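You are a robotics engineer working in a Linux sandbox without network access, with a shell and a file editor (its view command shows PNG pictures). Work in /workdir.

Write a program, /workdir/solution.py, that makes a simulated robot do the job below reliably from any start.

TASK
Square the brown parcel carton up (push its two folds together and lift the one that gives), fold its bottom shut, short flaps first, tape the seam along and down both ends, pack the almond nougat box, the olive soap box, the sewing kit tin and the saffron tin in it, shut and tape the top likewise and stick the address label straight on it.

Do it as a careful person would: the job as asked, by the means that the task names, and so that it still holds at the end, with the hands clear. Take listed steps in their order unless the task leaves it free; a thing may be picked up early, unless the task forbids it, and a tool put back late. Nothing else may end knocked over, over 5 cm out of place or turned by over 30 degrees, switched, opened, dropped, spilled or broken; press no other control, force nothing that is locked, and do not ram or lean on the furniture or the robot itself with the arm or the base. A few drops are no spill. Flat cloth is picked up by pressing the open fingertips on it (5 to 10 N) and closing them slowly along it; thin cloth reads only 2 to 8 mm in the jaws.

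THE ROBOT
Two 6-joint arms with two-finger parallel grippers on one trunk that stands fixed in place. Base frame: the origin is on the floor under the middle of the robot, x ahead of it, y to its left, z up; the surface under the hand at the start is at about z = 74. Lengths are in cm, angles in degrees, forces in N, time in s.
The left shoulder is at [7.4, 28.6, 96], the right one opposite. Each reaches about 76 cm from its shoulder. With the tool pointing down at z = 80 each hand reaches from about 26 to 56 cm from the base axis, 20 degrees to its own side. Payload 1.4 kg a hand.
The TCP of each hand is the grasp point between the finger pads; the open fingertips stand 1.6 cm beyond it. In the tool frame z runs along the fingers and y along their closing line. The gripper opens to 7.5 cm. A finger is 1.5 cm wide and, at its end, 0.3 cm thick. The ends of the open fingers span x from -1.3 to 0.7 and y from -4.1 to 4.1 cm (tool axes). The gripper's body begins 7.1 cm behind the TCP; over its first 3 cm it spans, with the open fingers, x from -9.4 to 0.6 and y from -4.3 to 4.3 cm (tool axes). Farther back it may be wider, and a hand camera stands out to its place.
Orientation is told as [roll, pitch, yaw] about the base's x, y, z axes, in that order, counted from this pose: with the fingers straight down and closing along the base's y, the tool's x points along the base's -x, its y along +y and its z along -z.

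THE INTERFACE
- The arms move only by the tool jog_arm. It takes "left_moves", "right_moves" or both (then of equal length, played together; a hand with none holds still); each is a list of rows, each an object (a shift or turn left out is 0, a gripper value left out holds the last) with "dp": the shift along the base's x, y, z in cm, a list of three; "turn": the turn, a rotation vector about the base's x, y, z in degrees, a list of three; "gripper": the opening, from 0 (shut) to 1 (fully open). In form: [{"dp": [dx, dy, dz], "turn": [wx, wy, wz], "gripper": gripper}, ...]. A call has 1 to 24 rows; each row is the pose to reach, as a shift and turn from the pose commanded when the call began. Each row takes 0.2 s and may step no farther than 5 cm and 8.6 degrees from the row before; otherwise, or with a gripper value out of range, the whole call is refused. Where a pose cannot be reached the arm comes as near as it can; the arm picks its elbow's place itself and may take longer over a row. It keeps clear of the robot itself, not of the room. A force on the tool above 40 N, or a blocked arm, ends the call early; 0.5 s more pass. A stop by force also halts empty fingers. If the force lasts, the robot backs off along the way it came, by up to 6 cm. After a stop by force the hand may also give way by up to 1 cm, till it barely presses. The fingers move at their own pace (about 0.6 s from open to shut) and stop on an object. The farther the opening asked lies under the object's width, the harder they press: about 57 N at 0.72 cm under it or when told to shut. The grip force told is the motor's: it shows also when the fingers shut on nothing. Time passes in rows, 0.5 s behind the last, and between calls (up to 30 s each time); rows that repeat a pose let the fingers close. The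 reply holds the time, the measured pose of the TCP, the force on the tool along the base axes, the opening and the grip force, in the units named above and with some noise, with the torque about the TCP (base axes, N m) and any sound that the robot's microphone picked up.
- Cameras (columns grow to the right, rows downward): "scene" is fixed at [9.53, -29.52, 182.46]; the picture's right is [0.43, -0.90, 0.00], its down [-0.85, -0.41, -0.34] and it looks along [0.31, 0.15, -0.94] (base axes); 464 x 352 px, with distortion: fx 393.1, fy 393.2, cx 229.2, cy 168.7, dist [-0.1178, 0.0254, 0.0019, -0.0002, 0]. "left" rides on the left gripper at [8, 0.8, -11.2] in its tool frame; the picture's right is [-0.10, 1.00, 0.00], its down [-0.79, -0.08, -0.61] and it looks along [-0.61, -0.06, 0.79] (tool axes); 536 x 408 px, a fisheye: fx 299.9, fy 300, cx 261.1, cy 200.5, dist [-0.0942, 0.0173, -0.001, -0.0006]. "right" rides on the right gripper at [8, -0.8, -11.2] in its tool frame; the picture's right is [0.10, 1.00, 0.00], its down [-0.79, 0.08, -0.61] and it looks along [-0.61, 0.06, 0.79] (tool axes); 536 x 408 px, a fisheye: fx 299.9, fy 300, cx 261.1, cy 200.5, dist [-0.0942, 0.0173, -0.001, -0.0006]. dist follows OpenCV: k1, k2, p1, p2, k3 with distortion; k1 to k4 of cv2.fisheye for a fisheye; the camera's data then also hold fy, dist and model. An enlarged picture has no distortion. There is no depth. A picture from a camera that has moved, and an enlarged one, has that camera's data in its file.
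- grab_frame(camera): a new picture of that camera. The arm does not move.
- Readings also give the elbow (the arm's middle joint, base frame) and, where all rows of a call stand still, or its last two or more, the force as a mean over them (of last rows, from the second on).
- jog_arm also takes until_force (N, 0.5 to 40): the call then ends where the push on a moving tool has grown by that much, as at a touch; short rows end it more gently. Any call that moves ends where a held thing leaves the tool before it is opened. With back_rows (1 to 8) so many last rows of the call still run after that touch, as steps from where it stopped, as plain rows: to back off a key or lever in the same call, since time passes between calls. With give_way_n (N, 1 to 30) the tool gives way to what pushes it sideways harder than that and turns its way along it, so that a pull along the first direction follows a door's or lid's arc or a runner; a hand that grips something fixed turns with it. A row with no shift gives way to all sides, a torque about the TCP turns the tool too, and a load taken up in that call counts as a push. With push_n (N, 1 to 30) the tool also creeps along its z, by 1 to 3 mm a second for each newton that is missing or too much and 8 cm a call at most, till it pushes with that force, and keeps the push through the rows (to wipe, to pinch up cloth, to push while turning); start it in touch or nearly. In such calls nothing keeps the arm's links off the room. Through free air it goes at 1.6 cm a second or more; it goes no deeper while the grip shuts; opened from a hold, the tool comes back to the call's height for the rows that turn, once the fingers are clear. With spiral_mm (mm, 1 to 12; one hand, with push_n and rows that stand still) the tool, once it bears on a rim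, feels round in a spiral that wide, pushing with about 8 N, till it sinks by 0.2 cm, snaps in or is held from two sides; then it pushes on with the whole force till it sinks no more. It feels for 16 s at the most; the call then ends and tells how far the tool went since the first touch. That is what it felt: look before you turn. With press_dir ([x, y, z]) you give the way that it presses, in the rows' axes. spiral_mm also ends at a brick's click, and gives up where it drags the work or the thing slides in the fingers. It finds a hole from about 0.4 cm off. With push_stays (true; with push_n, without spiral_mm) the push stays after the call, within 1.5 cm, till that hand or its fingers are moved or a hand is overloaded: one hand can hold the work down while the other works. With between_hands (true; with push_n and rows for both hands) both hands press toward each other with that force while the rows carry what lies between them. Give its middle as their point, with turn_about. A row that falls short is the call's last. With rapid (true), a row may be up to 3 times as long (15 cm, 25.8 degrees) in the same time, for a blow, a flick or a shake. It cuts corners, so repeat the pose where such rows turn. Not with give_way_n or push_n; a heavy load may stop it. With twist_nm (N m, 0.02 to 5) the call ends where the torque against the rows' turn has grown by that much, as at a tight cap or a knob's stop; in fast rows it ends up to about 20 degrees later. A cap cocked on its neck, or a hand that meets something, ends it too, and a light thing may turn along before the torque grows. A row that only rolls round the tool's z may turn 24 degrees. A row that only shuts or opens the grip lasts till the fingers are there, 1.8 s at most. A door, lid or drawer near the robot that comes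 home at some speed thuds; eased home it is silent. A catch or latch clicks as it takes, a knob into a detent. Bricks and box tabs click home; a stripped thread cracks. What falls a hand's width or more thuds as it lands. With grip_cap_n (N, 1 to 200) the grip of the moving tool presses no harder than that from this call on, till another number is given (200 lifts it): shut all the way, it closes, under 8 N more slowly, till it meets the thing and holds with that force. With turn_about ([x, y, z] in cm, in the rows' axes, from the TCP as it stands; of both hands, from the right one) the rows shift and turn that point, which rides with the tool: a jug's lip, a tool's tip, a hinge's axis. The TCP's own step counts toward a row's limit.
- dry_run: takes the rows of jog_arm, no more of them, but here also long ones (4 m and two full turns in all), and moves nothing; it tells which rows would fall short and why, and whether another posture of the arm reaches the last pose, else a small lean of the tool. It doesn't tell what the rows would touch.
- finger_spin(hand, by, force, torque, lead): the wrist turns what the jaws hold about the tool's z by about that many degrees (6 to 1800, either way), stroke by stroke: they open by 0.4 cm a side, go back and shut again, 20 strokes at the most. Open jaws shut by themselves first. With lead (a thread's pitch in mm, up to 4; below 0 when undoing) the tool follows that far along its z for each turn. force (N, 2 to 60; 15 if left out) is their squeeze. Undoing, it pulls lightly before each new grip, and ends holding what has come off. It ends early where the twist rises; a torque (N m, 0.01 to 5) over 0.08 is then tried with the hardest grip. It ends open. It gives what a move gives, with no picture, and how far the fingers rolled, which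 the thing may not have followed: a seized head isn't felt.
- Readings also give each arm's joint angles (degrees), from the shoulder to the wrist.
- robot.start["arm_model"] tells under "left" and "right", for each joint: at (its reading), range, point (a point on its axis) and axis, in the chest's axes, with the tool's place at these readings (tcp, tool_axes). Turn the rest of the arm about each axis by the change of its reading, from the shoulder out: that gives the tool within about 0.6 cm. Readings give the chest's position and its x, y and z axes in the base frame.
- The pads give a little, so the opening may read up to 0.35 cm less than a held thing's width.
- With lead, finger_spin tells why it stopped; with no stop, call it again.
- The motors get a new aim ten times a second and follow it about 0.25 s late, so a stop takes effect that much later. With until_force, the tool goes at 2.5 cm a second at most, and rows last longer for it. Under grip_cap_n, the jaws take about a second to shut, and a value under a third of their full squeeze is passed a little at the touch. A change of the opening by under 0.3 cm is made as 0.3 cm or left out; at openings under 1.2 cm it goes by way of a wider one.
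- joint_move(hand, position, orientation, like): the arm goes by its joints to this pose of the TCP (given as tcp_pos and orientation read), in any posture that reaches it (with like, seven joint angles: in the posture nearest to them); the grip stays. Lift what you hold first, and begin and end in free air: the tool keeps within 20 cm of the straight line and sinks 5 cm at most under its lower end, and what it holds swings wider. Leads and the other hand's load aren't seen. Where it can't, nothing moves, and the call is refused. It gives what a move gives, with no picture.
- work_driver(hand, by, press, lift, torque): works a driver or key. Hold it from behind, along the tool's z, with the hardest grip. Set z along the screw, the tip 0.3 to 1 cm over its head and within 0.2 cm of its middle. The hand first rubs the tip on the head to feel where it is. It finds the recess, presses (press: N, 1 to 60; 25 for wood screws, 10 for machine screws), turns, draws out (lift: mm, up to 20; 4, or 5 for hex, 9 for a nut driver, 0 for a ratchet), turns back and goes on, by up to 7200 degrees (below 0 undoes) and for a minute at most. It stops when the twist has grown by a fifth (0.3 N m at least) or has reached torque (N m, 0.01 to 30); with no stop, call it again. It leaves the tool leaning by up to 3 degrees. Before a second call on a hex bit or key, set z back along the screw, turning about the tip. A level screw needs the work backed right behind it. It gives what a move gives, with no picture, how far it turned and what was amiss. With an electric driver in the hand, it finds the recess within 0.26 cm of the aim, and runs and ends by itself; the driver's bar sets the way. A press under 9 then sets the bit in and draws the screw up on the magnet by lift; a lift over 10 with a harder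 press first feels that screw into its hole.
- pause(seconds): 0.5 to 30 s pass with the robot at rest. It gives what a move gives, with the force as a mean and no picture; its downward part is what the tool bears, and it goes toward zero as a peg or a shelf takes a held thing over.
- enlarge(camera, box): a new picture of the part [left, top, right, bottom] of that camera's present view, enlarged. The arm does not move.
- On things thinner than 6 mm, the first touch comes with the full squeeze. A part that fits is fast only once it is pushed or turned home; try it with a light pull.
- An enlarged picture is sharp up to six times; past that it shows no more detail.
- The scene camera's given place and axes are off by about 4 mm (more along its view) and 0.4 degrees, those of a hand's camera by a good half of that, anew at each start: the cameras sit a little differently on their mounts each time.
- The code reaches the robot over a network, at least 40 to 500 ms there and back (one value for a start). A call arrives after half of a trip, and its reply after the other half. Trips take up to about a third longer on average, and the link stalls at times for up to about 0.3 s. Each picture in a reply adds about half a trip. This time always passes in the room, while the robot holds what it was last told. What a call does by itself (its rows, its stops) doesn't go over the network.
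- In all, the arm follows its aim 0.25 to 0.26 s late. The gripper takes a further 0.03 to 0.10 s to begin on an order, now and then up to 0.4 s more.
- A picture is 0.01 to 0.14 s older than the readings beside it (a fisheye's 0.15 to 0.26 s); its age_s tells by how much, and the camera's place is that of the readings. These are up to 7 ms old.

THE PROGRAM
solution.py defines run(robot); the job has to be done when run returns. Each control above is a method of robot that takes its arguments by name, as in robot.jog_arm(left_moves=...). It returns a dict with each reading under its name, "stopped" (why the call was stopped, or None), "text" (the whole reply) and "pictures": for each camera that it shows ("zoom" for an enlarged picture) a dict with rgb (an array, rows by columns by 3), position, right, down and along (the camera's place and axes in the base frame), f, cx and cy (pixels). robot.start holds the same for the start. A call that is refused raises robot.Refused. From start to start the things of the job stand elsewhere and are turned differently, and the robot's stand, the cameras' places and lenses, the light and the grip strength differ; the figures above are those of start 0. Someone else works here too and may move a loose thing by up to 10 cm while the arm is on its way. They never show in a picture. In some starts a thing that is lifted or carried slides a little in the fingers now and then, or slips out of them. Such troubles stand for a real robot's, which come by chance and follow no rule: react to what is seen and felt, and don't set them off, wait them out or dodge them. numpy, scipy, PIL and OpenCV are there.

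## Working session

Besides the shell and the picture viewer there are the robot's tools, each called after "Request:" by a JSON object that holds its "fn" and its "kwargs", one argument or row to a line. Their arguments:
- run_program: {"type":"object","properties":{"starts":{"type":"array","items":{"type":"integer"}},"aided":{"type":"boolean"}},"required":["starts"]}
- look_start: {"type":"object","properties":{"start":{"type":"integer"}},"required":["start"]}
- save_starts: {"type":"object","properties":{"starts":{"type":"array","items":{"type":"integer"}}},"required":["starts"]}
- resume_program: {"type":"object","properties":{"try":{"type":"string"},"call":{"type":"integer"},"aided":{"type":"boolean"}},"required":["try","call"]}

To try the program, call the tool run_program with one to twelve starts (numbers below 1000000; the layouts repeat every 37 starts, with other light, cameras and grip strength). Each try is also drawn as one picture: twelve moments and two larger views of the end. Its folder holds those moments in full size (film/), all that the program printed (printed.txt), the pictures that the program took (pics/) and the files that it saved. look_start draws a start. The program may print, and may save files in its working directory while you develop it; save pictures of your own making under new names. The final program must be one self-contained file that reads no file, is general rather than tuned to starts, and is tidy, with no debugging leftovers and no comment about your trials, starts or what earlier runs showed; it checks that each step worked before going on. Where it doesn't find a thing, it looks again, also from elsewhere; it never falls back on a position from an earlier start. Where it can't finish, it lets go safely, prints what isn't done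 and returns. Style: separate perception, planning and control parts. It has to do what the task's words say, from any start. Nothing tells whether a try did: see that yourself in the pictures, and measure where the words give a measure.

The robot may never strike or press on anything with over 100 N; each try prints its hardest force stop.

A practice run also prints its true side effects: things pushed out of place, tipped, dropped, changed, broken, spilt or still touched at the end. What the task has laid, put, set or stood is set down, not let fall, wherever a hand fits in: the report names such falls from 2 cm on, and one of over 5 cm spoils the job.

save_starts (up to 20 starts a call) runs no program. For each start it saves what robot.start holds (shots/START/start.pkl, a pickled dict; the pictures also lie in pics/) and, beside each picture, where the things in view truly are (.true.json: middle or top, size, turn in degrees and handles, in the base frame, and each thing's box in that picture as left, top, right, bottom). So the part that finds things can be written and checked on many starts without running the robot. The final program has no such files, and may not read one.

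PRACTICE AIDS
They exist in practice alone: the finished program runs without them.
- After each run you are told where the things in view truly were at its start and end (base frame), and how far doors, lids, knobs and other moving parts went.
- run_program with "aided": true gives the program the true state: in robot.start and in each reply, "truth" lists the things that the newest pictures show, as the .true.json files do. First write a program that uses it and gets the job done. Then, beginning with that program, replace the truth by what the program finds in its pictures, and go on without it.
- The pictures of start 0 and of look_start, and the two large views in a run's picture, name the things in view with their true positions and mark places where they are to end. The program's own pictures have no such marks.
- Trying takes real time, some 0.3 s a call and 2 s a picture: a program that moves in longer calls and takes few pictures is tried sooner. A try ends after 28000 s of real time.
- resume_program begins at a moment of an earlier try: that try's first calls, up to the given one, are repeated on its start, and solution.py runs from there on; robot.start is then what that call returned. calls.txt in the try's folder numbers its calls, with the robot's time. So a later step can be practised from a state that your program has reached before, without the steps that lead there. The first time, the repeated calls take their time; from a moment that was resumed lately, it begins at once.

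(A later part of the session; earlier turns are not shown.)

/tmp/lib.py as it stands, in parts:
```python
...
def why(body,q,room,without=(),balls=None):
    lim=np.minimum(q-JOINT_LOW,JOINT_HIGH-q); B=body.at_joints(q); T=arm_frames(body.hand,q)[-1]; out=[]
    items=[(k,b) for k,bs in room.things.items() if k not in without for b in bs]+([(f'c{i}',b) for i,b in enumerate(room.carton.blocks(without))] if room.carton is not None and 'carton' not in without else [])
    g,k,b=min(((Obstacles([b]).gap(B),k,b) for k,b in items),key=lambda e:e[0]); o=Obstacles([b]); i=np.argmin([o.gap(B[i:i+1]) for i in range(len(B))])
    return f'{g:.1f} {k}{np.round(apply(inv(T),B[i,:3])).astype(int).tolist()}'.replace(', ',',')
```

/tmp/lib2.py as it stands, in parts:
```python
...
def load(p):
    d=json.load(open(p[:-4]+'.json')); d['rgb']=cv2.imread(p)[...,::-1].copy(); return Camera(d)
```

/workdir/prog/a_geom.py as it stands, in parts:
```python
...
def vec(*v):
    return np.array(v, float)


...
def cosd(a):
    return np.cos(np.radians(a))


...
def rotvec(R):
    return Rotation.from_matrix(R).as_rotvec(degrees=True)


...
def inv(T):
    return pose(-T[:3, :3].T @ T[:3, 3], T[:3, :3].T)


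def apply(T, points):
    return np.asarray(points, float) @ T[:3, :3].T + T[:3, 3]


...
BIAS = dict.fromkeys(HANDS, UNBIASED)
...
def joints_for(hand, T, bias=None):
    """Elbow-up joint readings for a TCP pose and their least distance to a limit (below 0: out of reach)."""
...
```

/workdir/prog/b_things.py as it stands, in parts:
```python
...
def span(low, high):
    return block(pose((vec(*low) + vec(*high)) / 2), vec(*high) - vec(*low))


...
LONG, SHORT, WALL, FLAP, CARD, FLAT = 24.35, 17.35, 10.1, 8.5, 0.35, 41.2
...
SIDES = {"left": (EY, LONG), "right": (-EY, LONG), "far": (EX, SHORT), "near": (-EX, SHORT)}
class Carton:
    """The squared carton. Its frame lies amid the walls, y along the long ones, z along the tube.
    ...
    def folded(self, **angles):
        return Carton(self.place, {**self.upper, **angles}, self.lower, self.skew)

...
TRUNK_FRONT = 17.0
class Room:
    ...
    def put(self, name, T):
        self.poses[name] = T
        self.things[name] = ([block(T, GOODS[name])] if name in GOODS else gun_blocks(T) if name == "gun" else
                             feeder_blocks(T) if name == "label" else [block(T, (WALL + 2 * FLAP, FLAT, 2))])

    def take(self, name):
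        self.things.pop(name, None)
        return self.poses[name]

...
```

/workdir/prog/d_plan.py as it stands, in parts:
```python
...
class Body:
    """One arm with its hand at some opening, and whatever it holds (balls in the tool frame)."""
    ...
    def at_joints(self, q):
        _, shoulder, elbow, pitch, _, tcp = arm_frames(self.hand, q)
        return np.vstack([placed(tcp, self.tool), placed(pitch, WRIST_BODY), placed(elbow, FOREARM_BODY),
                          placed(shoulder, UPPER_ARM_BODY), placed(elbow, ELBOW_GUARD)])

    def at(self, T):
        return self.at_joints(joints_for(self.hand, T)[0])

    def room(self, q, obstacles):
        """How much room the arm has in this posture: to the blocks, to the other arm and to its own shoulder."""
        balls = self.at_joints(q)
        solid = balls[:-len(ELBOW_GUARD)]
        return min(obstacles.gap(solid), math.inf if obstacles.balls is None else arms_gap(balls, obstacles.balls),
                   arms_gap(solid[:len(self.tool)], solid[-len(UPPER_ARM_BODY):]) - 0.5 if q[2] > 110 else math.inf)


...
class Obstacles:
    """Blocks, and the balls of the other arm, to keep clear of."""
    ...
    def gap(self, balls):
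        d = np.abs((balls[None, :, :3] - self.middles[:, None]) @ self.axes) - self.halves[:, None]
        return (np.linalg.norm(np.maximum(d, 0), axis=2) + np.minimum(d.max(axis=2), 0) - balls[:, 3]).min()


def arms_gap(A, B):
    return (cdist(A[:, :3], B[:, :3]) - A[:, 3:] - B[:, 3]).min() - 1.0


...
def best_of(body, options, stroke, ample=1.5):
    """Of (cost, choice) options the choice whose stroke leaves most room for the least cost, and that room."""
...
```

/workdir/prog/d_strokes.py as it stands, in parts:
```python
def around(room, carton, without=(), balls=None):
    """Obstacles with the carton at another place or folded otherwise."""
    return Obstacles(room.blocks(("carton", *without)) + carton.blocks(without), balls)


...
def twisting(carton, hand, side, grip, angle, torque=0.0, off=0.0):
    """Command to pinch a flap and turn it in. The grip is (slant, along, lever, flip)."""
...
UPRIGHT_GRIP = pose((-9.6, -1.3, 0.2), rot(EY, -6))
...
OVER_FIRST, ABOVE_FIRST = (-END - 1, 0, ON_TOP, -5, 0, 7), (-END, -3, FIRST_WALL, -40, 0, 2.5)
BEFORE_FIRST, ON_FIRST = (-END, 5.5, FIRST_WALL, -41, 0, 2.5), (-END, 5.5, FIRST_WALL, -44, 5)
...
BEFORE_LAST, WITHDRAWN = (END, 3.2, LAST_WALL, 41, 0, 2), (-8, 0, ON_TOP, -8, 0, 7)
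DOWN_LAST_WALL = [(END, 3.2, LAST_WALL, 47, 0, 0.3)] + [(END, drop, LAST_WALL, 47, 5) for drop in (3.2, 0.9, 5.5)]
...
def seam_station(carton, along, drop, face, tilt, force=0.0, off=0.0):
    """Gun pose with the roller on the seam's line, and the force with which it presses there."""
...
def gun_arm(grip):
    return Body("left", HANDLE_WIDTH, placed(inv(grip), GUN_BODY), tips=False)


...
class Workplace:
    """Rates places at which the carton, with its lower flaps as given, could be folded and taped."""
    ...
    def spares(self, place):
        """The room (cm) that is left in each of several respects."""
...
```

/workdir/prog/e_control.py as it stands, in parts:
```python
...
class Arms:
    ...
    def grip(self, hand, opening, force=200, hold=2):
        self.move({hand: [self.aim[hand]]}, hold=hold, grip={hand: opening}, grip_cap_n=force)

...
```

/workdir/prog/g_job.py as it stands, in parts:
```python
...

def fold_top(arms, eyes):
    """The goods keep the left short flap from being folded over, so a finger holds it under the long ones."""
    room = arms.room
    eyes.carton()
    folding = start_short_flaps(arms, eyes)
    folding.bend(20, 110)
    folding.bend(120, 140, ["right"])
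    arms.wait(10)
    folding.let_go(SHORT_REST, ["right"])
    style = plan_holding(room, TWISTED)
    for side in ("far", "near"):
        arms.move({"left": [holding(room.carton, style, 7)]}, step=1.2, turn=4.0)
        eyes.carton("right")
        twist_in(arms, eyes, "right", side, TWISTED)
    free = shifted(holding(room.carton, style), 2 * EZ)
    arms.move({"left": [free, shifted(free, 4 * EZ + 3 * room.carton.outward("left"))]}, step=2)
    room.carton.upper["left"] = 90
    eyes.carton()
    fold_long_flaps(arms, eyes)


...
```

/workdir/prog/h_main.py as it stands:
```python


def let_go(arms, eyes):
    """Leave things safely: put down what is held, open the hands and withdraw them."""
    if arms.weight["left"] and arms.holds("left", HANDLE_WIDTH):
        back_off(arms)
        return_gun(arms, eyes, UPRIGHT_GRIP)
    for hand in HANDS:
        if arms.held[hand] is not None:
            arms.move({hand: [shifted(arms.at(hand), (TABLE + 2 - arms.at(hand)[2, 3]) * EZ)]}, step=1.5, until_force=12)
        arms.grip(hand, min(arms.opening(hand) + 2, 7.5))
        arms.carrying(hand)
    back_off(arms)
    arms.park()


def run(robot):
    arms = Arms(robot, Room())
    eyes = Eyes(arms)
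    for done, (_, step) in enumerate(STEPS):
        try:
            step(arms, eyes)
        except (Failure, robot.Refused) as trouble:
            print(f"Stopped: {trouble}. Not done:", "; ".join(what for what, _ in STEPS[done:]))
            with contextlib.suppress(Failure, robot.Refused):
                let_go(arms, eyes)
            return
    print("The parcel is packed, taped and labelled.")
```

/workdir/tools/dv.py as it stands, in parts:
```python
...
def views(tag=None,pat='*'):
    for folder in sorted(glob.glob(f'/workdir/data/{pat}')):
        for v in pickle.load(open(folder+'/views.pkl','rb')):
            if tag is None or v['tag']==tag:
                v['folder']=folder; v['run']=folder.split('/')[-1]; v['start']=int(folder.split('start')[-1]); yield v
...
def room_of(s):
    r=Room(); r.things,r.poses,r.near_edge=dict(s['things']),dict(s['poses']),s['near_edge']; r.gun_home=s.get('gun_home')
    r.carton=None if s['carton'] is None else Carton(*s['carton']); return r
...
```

```bash
cd /workdir && sed -n '/^def twisting/,/^SWING_HOLD/p' prog/d_strokes.py; sed -n '/== 10/,$p' runs/147_start4/log.txt | grep "carton\|sight" | cut -c1-170 | head -12; grep -n "mast\|trunk\|TRUNK" prog/b_things.py prog/a_geom.py | cut -c1-220
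```

```text
def twisting(carton, hand, side, grip, angle, torque=0.0, off=0.0):
    """Command to pinch a flap and turn it in. The grip is (slant, along, lever, flip)."""
    slant, along, lever, flip = grip
    frame = carton.flap_frame(side, angle)
    out, on, up = frame[:3, :3].T
    T = pose(apply(frame, (0, along, lever)), tool_axes(sind(slant) * on - cosd(slant) * up, flip * out)) @ pose((0, 0, -off))
    return exerting(hand, T, [(torque * out, frame[:3, 3]), (-torque * out, frame[:3, 3] + up), (-torque / 20 * EZ, frame[:3, 3])])


def plan_twisting(room, hand, side, last, balls):
    """The grip on a flap that keeps the hand clear of the room and of the other arm."""
    stations = [(angle, off, around(room, room.carton.folded(**{side: angle}), (), balls))
                for angle, off in ((0, 5), (0, 0), (30, 0), (last, 0), (0.6 * last, 5))]
    width = LONG + SHORT - SIDES[side][1]
    options = [(abs(slant) / 200 + abs(share) / 3 + abs(6.5 - lever) / 3, (slant, share * width, lever, flip))
               for slant in (*range(-90, -39, 10), *range(-35, 36, 5), *range(40, 91, 10))
               for share in (0, -0.12, 0.12, -0.24, 0.24, -0.35, 0.35) for lever in (7, 6, 5) for flip in (1, -1)
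               if FLAP - lever + 1.6 * cosd(slant) > 3]
    return best_of(Body(hand, 3.6), options, lambda grip: [
        (twisting(room.carton, hand, side, grip, angle, off=off), obstacles) for angle, off, obstacles in stations], 1.7)[0]


def holding(carton, style, force=0.0):
    """Command for the left hand to keep the left short flap under the long ones."""
    frame = carton.flap_frame("left", 100)
    return pushing("left", apply(frame, (CARD / 2, 0, style[3])), pointing(carton, "left", *style[:3]), -frame[:3, 0], force)


def plan_holding(room, last):
    """The style of that hold which leaves most room to the long flaps as they are turned in."""
    stages = [around(room, room.carton.folded(near=angle, far=angle), ("left", "right")) for angle in (0, 30, last)]
    options = [(abs(turn) / 200 + abs(skew) / 100 + abs(lean - 35) / 100 + (6 - lever) / 8, (turn, skew, lean, lever))
               for turn in range(-60, 61, 15) for skew in (0, -10, 10) for lean in (10, 20, 35, 45, 55) for lever in (6, 4.5)]
    return best_of(Body("left", tips=False), options, lambda style: [(holding(room.carton, style), each) for each in stages])[0]


# --------------------------------------------------------------------------------------
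# Taping. The tape runs along the carton's -y: up the first wall, over the top, down the last wall
# --------------------------------------------------------------------------------------

UPRIGHT_GRIP = pose((-9.6, -1.3, 0.2), rot(EY, -6))
SWING_HOLD = -10.5  # held here, the handle's end clears the gripper as the gun swings
  [380] sight_roller read err [-1.3, 0.2, -0.1] seen err [-0.1, 0.3, -0.3] true n 1.2
  [383] sight_roller read err [-0.2, 0.0, 0.1] seen err [0.0, 0.1, -0.4] true n 0.2
  [392] sight_roller read err [-0.3, -0.5, -0.0] seen err [-0.2, -0.9, 0.3] true n 0.5
  [394] sight_roller read err [0.1, -0.5, -0.2] seen err [0.1, -0.5, 0.1] true n -0.5
  [396] sight_roller read err [0.1, -0.6, -0.4] seen err [0.2, -0.2, 0.1] true n -0.8
  [419] carton taped [36.9, -2.2, -50.2, 90.0] moved [0.1, 0.1, 0.0] err [-0.3, 0.2, -0.4] corner 90/87.8 tilt 90 dz -0.5 {'near': 90, 'left': 90} {}
  [424] carton taped [37.2, -2.2, -50.8, 90.0] moved [0.2, 0.0, -0.6] err [-0.1, 0.2, -1.0] corner 90/87.8 tilt 90 dz -0.5 {'near': 90, 'left': 90} {}
  [443] sight_roller read err [-1.7, -0.0, -0.1] seen err [-0.1, -0.0, -0.2] true n 1.7
  [446] sight_roller read err [-0.3, 0.1, 0.1] seen err [-0.2, 0.1, -0.3] true n 0.6
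  [455] sight_roller read err [-0.1, -0.4, -0.0] seen err [-0.2, -0.8, 0.3] true n 0.2
  [457] sight_roller read err [0.1, -0.5, -0.1] seen err [0.1, -0.6, 0.2] true n -0.6
  [459] sight_roller read err [-0.0, -0.5, -0.3] seen err [0.0, -0.2, 0.1] true n -0.7
prog/b_things.py:109:TRUNK_FRONT = 17.0
prog/b_things.py:117:                       "trunk": [span((-20, -52, 60), (TRUNK_FRONT, 52, 86)), span((-20, -5, 60), (0.7, 5, 170))],
```

```bash
cd /workdir && export OMP_NUM_THREADS=1 OPENBLAS_NUM_THREADS=1 && sed -n 105,134p prog/b_things.py; sed -n '/^def around/,/^def /p' prog/d_strokes.py; cat > /tmp/t9.py <<'EOF'
exec(open('/workdir/tools/dv.py').read())
run='147_start31'
TR={e['n']:e for e in pickle.load(open(f'/workdir/runs/{run}/trace.pkl','rb'))}
V=list(views('carton',run)); BIAS.update(V[0]['before']['bias'])
for n in (332,343,344,355):
    e=TR[n]; room=room_of(e['room'])
    for key in ('at','aim'):
        q=joints_for('right',e[key]['right'])[0]; B=Body('right',0.3); L=Body('left').at(e['at']['left']); b=B.at_joints(q)
        print(n,key,q.round(),why(B,q,room,('carton',)),'| arms %.1f'%arms_gap(b,L),'| self %.1f'%arms_gap(b[:len(B.tool)],b[-7:-2]), e[key]['right'][:3,0].round(1))
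    print('   left F',e['F']['left'],(e['at']['left']-e['aim']['left'])[:3,3].round(1), apply(inv(room.carton.T),apply(e['at']['left'],(-.3,0,1.6))).round(1))
run='147_start4'
TR={e['n']:e for e in pickle.load(open(f'/workdir/runs/{run}/trace.pkl','rb'))}
V=list(views('sight_roller',run)); BIAS.update(V[0]['before']['bias'])
for n in (399,400,401,402):
    e=TR[n]; room=room_of(e['room']); q=joints_for('left',e['at']['left'])[0]; B=Body('left',2.2); b=B.at_joints(q)
    print(n,q.round(),why(B,q,room,('carton',)),'self %.1f'%arms_gap(b[:len(B.tool)],b[-7:-2]),e['at']['left'][:3,3])
v=[v for v in V if v['n']==396][0]; room=room_of(v['room']); room.put('gun',room.gun_home); grip=v['args'][0]; print(grip[:3,3],rotvec(grip[:3,:3]))
print(room.things['leaflet'][0][0][:3,3],room.things['leaflet'][0][1],room.near_edge)
for p in [(37,-2,-49),(38,-2,-49),(39,-2,-49),(38,-1,-46),(39,0,-43),(38,1,-40),(39,-4,-52),(40,-4,-55)]:
    W=Workplace(room,90); print(p,np.round(list(W.spares(vec(*p,90))),1)[[0,1,3,5,7,9,11,13,15,16]])
carton=Carton((39,-2,-49,90),90,90); room.take('gun')
for st in (BEFORE_FIRST,ON_FIRST,ABOVE_FIRST,BEFORE_LAST,DOWN_LAST_WALL[-1]):
    print(st,why(gun_arm(UPRIGHT_GRIP),joints_for('left',seam_station(carton,*st)[0]@UPRIGHT_GRIP)[0],room,('carton',)))
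EOF
python3 /tmp/t9.py
```

```text
    """The leaflets that lean back behind the work, from the left end of their foot on to the right."""
    return [block(pose((foot, end - 50, TABLE), rot(EY, LEAFLET_LEAN)) @ pose((5, 0, 15.5)), (10, 100, 31.5))]


TRUNK_FRONT = 17.0


class Room:
    """What is known to stand around: lists of blocks by name, the poses of loose things, and the carton."""

    def __init__(self):
        self.things = {"table": [span((17, -120, 60), (120, 80, TABLE))],
                       "trunk": [span((-20, -52, 60), (TRUNK_FRONT, 52, 86)), span((-20, -5, 60), (0.7, 5, 170))],
                       "wall": [span((-40, 42, 60), (120, 90, 170))]}
        self.poses, self.carton, self.near_edge, self.gun_home = {}, None, 17.0, None

    def put(self, name, T):
        self.poses[name] = T
        self.things[name] = ([block(T, GOODS[name])] if name in GOODS else gun_blocks(T) if name == "gun" else
                             feeder_blocks(T) if name == "label" else [block(T, (WALL + 2 * FLAP, FLAT, 2))])

    def take(self, name):
        self.things.pop(name, None)
        return self.poses[name]

    def blocks(self, without=()):
        found = [b for name, blocks in self.things.items() if name not in without for b in blocks]
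        if self.carton is not None and "carton" not in without:
            found += self.carton.blocks(without)
        return found
def around(room, carton, without=(), balls=None):
    """Obstacles with the carton at another place or folded otherwise."""
    return Obstacles(room.blocks(("carton", *without)) + carton.blocks(without), balls)


def tool_options(yaw=0.0, lean=10.0, side=0.0):
332 at [ 45.  15. 155. -48. 129. -39.] 5.8 trunk[8,0,-12] | arms 5.8 | self 14.6 [-0.2 -0.8 -0.5]
332 aim [ 45.  16. 156. -46. 126. -44.] 5.5 trunk[8,0,-12] | arms 6.5 | self 14.2 [-0.1 -0.9 -0.5]
   left F [-2.4  2.1  2.1] [-1.3  1.3  0.7] [-2.8  5.2  2.3]
343 at [ 54.  -0. 143. -13. 113.  13.] 1.7 trunk[8,0,-12] | arms 5.7 | self 17.0 [-0.5 -0.2 -0.9]
343 aim [ 53.  -0. 143. -14. 113.  12.] 2.0 trunk[8,0,-12] | arms 5.5 | self 17.2 [-0.4 -0.2 -0.9]
   left F [-1.5  0.8  2.3] [-0.8  0.4  0.8] [-3.6  4.9  2.4]
344 at [ 26.  11. 157. -54.  62.  39.] 1.4 trunk[8,0,-12] | arms 4.6 | self 13.8 [-0.7  0.3 -0.6]
344 aim [ 24.  13. 158. -48.  65.  45.] 0.3 trunk[8,0,-12] | arms 6.0 | self 13.4 [-0.8  0.4 -0.5]
   left F [-0.4 -2.1  0.2] [-0.  -0.6  0.5] [-2.3  5.2  2.1]
355 at [ 23.  14. 154. -51.  55.  35.] 1.8 trunk[8,0,-12] | arms 4.9 | self 14.8 [-0.8  0.2 -0.6]
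355 aim [ 21.  16. 155. -46.  56.  41.] 0.6 trunk[8,0,-12] | arms 5.9 | self 14.5 [-0.8  0.3 -0.5]
   left F [ 0.8 -4.8  1.6] [ 0.1 -0.6  0.3] [-0.9  4.9  1.9]
399 [ 95.  24. 120. -66. 127. -46.] -0.1 trunk[-1,3,-22] self 21.7 [ 15.28 -21.57 103.16]
400 [ 95.  24. 120. -67. 127. -46.] -0.2 trunk[-1,3,-22] self 21.6 [ 15.15 -21.45 103.02]
401 [ 95.  24. 120. -67. 127. -46.] -0.2 trunk[-1,3,-22] self 21.6 [ 15.17 -21.45 103.04]
402 [ 95.  24. 120. -67. 127. -46.] -0.2 trunk[-1,3,-22] self 21.6 [ 15.16 -21.45 103.04]
[-10.48  -1.05   0.2 ] [-0.   -8.83  0.  ]
[ 70.15 -30.07  84.5 ] [ 5.   50.   15.75] 16.0
(37, -2, -49) [-0.9 -1.   0.2  1.5 -0.8 -0.8 -0.9  5.   9.4 -0.8]
(38, -2, -49) [-1.  -1.8 -0.6  1.5  0.   0.  -0.1  5.1  9.1 -0.5]
(39, -2, -49) [-1.  -2.7 -1.5  1.5  0.8  0.8  0.7  5.1  8.7 -0.6]
(38, -1, -46) [-2.1 -0.9  0.2 -0.3  0.4  0.4  0.2  5.1  8.6 -1. ]
(39, 0, -43) [-3.2 -2.2 -1.  -2.   1.6  1.6  1.4  5.1  7.6 -1.6]
(38, 1, -40) [-2.5 -3.8 -2.6 -3.6  1.2  1.2  1.1  5.1  7.5 -2. ]
(39, -4, -52) [ 1.1 -3.5 -2.2  1.2  0.6  0.6  0.4  5.1  9.3 -0.9]
(40, -4, -55) [ 1.2 -5.1 -3.8 -0.4  1.2  1.2  1.1  4.9  9.2  0.3]
(-12.350000000000001, 5.5, -90, -41, 0, 2.5) -2.2 leaflet[13,6,-1]
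(-12.350000000000001, 5.5, -90, -44, 5) -1.0 leaflet[13,6,-1]
(-12.350000000000001, -3, -90, -40, 0, 2.5) 0.5 wall[-3,-23,-31]
(12.350000000000001, 3.2, 90, 41, 0, 2) 1.2 trunk[-6,15,-28]
(12.350000000000001, 5.5, 90, 47, 5) -0.7 trunk[-9,22,-29]
```

```bash
cd /workdir && export OMP_NUM_THREADS=1 OPENBLAS_NUM_THREADS=1 && cat > /tmp/t10.py <<'EOF'
exec(open('/workdir/tools/dv.py').read())
import time
def plan(room,hand,side,last,balls,fat):
    keep=room.things['trunk']; room.things['trunk']=keep+[span((-20,-52,60),(TRUNK_FRONT+fat,52,86+fat))]
    stations = [(angle, off, around(room, room.carton.folded(**{side: angle}), (), balls)) for angle, off in ((0, 5), (0, 0), (30, 0), (last, 0), (0.6 * last, 5))]
    room.things['trunk']=keep
    width = LONG + SHORT - SIDES[side][1]
    options = [(abs(slant) / 200 + abs(share) / 3 + abs(6.5 - lever) / 3, (slant, share * width, lever, flip))
               for slant in (*range(-90, -39, 10), *range(-35, 36, 5), *range(40, 91, 10))
               for share in (0, -0.12, 0.12, -0.24, 0.24, -0.35, 0.35) for lever in (7, 6, 5) for flip in (1, -1)
               if FLAP - lever + 1.6 * cosd(slant) > 3]
    g,m=best_of(Body(hand, 3.6), options, lambda grip: [(twisting(room.carton, hand, side, grip, angle, off=off), obstacles) for angle, off, obstacles in stations], 1.7)
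    tr=min(Obstacles(keep[:1]).gap(Body(hand).at(twisting(room.carton,hand,side,g,a,tq))[:-7]) for a,tq in ((0,0),(30,55),(last,55)))
    return f'({g[0]},{g[1]:.0f},{g[2]},{g[3]}) m{m:.1f} tr{tr:.1f}'
for run in ('147_start31','147_start9','147_start4','145_start59','144_start66','143_start36','142_start8','144_start47'):
    V=[v for v in views('carton',run) if v['phase'].startswith('fold_top') or 'fold_top' in v['phase']]
    V=[v for v in V if v['room']['carton'][1]['far']==30 and v['room']['carton'][1]['near']==0][:1]
    for v in V:
        BIAS.update(v['before']['bias']); room=room_of(v['room']); balls=Body('left').at(v['at']['left'])
        print(run,room.carton.place[:3].round(),[plan(room,'right','near',50,balls,fat) for fat in (0,2)],flush=True)
TR={e['n']:e for e in pickle.load(open(f'/workdir/runs/147_start31/trace.pkl','rb'))}
print([apply(TR[n]['at']['right'],(8,0,-11.7)).round(1) for n in (344,355)])
EOF
python3 /tmp/t10.py
```

```text
147_start31 [ 43.  -6. -64.] ['(-60,9,6,1) m0.2 tr0.3', '(-60,6,5,1) m-0.3 tr1.6']
147_start9 [ 41.  -2. -55.] ['(-60,9,6,1) m0.2 tr0.2', '(-30,9,6,1) m-0.8 tr7.1']
147_start4 [ 37.  -3. -53.] ['(-60,9,6,1) m-0.0 tr-0.3', '(-30,3,6,1) m-0.8 tr7.7']
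145_start59 [ 38.  -1. -52.] ['(-60,9,6,1) m-0.0 tr-0.4', '(-30,3,6,1) m-0.8 tr8.3']
144_start66 [ 42.  -4. -55.] ['(-60,9,6,1) m0.2 tr0.7', '(-60,6,5,1) m-0.3 tr1.5']
143_start36 [ 39.  -8. -65.] ['(-30,9,6,1) m-0.8 tr5.0', '(-30,9,6,1) m-0.8 tr5.0']
142_start8 [ 41.  -7. -66.] ['(-60,9,6,1) m-0.3 tr-0.4', '(-35,9,6,1) m-0.9 tr4.5']
144_start47 [ 42.   3. -50.] ['(-60,9,6,1) m0.2 tr1.1', '(-60,9,6,1) m-0.3 tr1.1']
[array([ 19.8, -12. ,  88. ]), array([ 20.5, -13.4,  87.2])]
```

```bash
cd /workdir; ls; wc -l prog/*.py; sed -n '/^def plan_twisting/,/^def /p' prog/d_strokes.py prog/d_plan.py
```

```text
__pycache__
build.sh
data
dev
mk.sh
mont.py
pics
prog
res.py
runs
shots
solution.py
src
start0
tools
v
   219 prog/a_geom.py
   134 prog/b_things.py
   549 prog/c_see.py
   192 prog/d_plan.py
   537 prog/d_strokes.py
   173 prog/e_control.py
   263 prog/f_eyes.py
   683 prog/g_job.py
    28 prog/h_main.py
  2778 total
def plan_twisting(room, hand, side, last, balls):
    """The grip on a flap that keeps the hand clear of the room and of the other arm."""
    stations = [(angle, off, around(room, room.carton.folded(**{side: angle}), (), balls))
                for angle, off in ((0, 5), (0, 0), (30, 0), (last, 0), (0.6 * last, 5))]
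    width = LONG + SHORT - SIDES[side][1]
    options = [(abs(slant) / 200 + abs(share) / 3 + abs(6.5 - lever) / 3, (slant, share * width, lever, flip))
               for slant in (*range(-90, -39, 10), *range(-35, 36, 5), *range(40, 91, 10))
               for share in (0, -0.12, 0.12, -0.24, 0.24, -0.35, 0.35) for lever in (7, 6, 5) for flip in (1, -1)
               if FLAP - lever + 1.6 * cosd(slant) > 3]
    return best_of(Body(hand, 3.6), options, lambda grip: [
        (twisting(room.carton, hand, side, grip, angle, off=off), obstacles) for angle, off, obstacles in stations], 1.7)[0]


def holding(carton, style, force=0.0):
```

```bash
cd /workdir; grep -n "^def \|^class \|^    def " prog/d_plan.py prog/d_strokes.py prog/g_job.py prog/h_main.py
```

```text
prog/d_plan.py:20:def finger_balls(opening, tips):
prog/d_plan.py:25:class Body:
prog/d_plan.py:28:    def __init__(self, hand, opening=0.0, held=None, tips=True):
prog/d_plan.py:32:    def at_joints(self, q):
prog/d_plan.py:37:    def at(self, T):
prog/d_plan.py:40:    def room(self, q, obstacles):
prog/d_plan.py:48:def limbs(hand, T, opening):
prog/d_plan.py:59:class Obstacles:
prog/d_plan.py:62:    def __init__(self, blocks, balls=None):
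prog/d_plan.py:68:    def gap(self, balls):
prog/d_plan.py:73:def arms_gap(A, B):
prog/d_plan.py:77:def margin(body, stroke, enough=-99.0):
prog/d_plan.py:88:def best_of(body, options, stroke, ample=1.5):
prog/d_plan.py:100:def touching(point, R, push):
prog/d_plan.py:107:def tip_at(point, R):
prog/d_plan.py:111:def pushing(hand, point, R, push, force):
prog/d_plan.py:116:def joint_line(qa, qb, every):
prog/d_plan.py:121:def rest_pose(hand):
prog/d_plan.py:126:def plan_rest(room, hand, eye):
prog/d_plan.py:133:    def cost(T):
prog/d_plan.py:146:def within_reach(hand, T, spare=0.5):
prog/d_plan.py:157:def route(body, A, B, obstacles):
prog/d_plan.py:171:    def lack(qa, qb):
prog/d_strokes.py:3:def around(room, carton, without=(), balls=None):
prog/d_strokes.py:8:def tool_options(yaw=0.0, lean=10.0, side=0.0):
prog/d_strokes.py:18:def viewing(target, distance, bearing, pitch, pan=0.0):
prog/d_strokes.py:25:def plan_viewing(room, hand, target, distance, pitch=65, bearing=None):
prog/d_strokes.py:34:def plan_inspection(room, hand, balls, count=7):
prog/d_strokes.py:59:def opened(left, angle):
prog/d_strokes.py:64:def reaching(hand, point, yaw=0.0, side=0.0, least=6.0):
prog/d_strokes.py:71:def squeezing(left, right, force, yaw=0.0, leans=(0, 0), down_forces=(2, 0)):
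prog/d_strokes.py:81:def beside_folds(flat, offset, z):
prog/d_strokes.py:87:def plan_fold_hold(room, flat):
prog/d_strokes.py:94:def unfolding(left, angle, force):
prog/d_strokes.py:106:def squaring_places(room):
prog/d_strokes.py:110:    def rating(x, y, outline):
prog/d_strokes.py:126:def glide(carton, place, count):
prog/d_strokes.py:131:def flap_hold(carton, slant, along, flip, tip=0.0, off=0.0):
prog/d_strokes.py:137:def plan_carry(room, cartons):
prog/d_strokes.py:142:    def poses(grip, first, last):
prog/d_strokes.py:155:def end_hold(hand, R, middle, yaw, force, out=0.0):
prog/d_strokes.py:162:def plan_end_holds(room, stations):
prog/d_strokes.py:171:def outline(carton):
prog/d_strokes.py:177:def free_place(room, carton, room_wanted):
prog/d_strokes.py:181:    def rating(shift):
prog/d_strokes.py:192:def crease_force(side, angle, rest=-5.0):
prog/d_strokes.py:198:def pointing(carton, side, turn, skew, lean):
prog/d_strokes.py:204:def creasing(carton, hand, side, style, angle, force=0.0, low=False):
prog/d_strokes.py:215:def plan_creasing(room, sides, first, last):
prog/d_strokes.py:221:    def cost(hand, style):
prog/d_strokes.py:253:def twisting(carton, hand, side, grip, angle, torque=0.0, off=0.0):
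prog/d_strokes.py:262:def plan_twisting(room, hand, side, last, balls):
prog/d_strokes.py:275:def holding(carton, style, force=0.0):
prog/d_strokes.py:281:def plan_holding(room, last):
prog/d_strokes.py:297:def at_handle(point, yaw, lean=0.0, force=0.0):
prog/d_strokes.py:302:def at_gun(gun, along, lean, up=0.0):
prog/d_strokes.py:306:def plan_gun_hold(room, along):
prog/d_strokes.py:310:    def poses(lean):
prog/d_strokes.py:332:def seam_station(carton, along, drop, face, tilt, force=0.0, off=0.0):
prog/d_strokes.py:341:def rolling(carton, grip, *station):
prog/d_strokes.py:347:def seam_hold(carton, along, style, force=0.0, off=0.0):
prog/d_strokes.py:354:def edge_hold(carton, along, R, force=0.0, off=0.0):
prog/d_strokes.py:363:def gun_arm(grip):
prog/d_strokes.py:367:def gun_sweep(carton, grip, stations):
prog/d_strokes.py:374:def plan_taping(room, carton, grip):
prog/d_strokes.py:387:class Workplace:
prog/d_strokes.py:390:    def __init__(self, room, lower):
prog/d_strokes.py:398:    def spares(self, place):
prog/d_strokes.py:413:def work_spot(room, lower):
prog/d_strokes.py:417:    def cost(place):
prog/d_strokes.py:436:def plan_gun_shift(room):
prog/d_strokes.py:441:    def spare():
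prog/d_strokes.py:462:def good_grip(good, size, along, lean, turn=0.0, tilt=0.0):
prog/d_strokes.py:468:def stowing(carton, across, along, height, lean):
prog/d_strokes.py:477:def plan_fetching(room, name):
prog/d_strokes.py:484:    def fetching(choice):
prog/d_strokes.py:494:def label_grip(label, turn, flip, pitch, twist=0.0):
prog/d_strokes.py:500:def label_place(carton, side):
prog/d_strokes.py:505:def laying(place, turn, flip, pitch, twist, height):
prog/d_strokes.py:512:def plan_labelling(room):
prog/d_strokes.py:527:def smoothing(place, R, x, y, force=0.0, off=0.0):
prog/d_strokes.py:532:def plan_smoothing(room, place, balls):
prog/g_job.py:11:def pop(arms, eyes, place, firmness):
prog/g_job.py:25:    def held(share, force, lift, leans, first=clear):
prog/g_job.py:49:def press_over(arms, left, first, seconds):
prog/g_job.py:57:def square_up(arms, eyes):
prog/g_job.py:94:def carry(arms, place):
prog/g_job.py:117:def stand_at(arms, eyes, place, leeway=1.0):
prog/g_job.py:128:def swing_over(arms, aside):
prog/g_job.py:148:def lay_down(arms, eyes):
prog/g_job.py:157:def slide(arms, eyes, place):
prog/g_job.py:169:def settle(arms, eyes, leeway):
prog/g_job.py:181:def turn_parcel(arms, eyes):
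prog/g_job.py:198:class Folding:
prog/g_job.py:201:    def __init__(self, arms, sides, last):
prog/g_job.py:208:    def bending(self, hand, angle):
prog/g_job.py:212:    def backed(self, hand, angle):
prog/g_job.py:220:    def break_creases(self):
prog/g_job.py:227:    def bend(self, first, last, hands=HANDS):
prog/g_job.py:232:    def let_go(self, rest, hands=HANDS):
prog/g_job.py:240:def fold_long_flaps(arms, eyes):
prog/g_job.py:252:def twist_in(arms, eyes, hand, side, last):
prog/g_job.py:276:def start_short_flaps(arms, eyes):
prog/g_job.py:287:def fold_bottom(arms, eyes):
prog/g_job.py:305:def fold_top(arms, eyes):
prog/g_job.py:330:def hover(arms, eyes, hand, name, plan, opening):
prog/g_job.py:347:def pick(arms, eyes, hand, name, plan, opening, width, force):
prog/g_job.py:365:def make_room(arms, eyes):
prog/g_job.py:380:def take_gun(arms, eyes):
prog/g_job.py:409:def return_gun(arms, eyes, grip):
prog/g_job.py:415:    def hanging(x, z, lean):
prog/g_job.py:418:    def lowering(tilt, lean, force, up=0.0):
prog/g_job.py:441:class Taping:
prog/g_job.py:444:    def __init__(self, arms, eyes, grip):
prog/g_job.py:449:    def astray(self, station):
prog/g_job.py:453:    def roll(self, stations, **options):
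prog/g_job.py:458:    def lay(self, stations, **options):
prog/g_job.py:466:    def line_up(self, station, bias=0.0):
prog/g_job.py:473:    def sight(self, swing, height=None):
prog/g_job.py:481:    def feel(self, station, outward, give):
prog/g_job.py:486:    def first_wall(self):
prog/g_job.py:495:    def mount_top(self, farther):
prog/g_job.py:506:    def begin(self):
prog/g_job.py:515:    def last_wall(self):
prog/g_job.py:522:    def run(self):
prog/g_job.py:539:    def withdraw(self):
prog/g_job.py:551:def tape_seam(arms, eyes):
prog/g_job.py:574:def back_off(arms):
prog/g_job.py:585:def turn_over(arms, eyes):
prog/g_job.py:591:def pack(arms, eyes, name):
prog/g_job.py:617:def aim_label(arms, eyes, place, hold):
prog/g_job.py:624:def take_label(arms, eyes):
prog/g_job.py:647:def lay_label(arms, place, aim, hold, force):
prog/g_job.py:661:def stick_label(arms, eyes):
prog/h_main.py:3:def let_go(arms, eyes):
prog/h_main.py:17:def run(robot):
```

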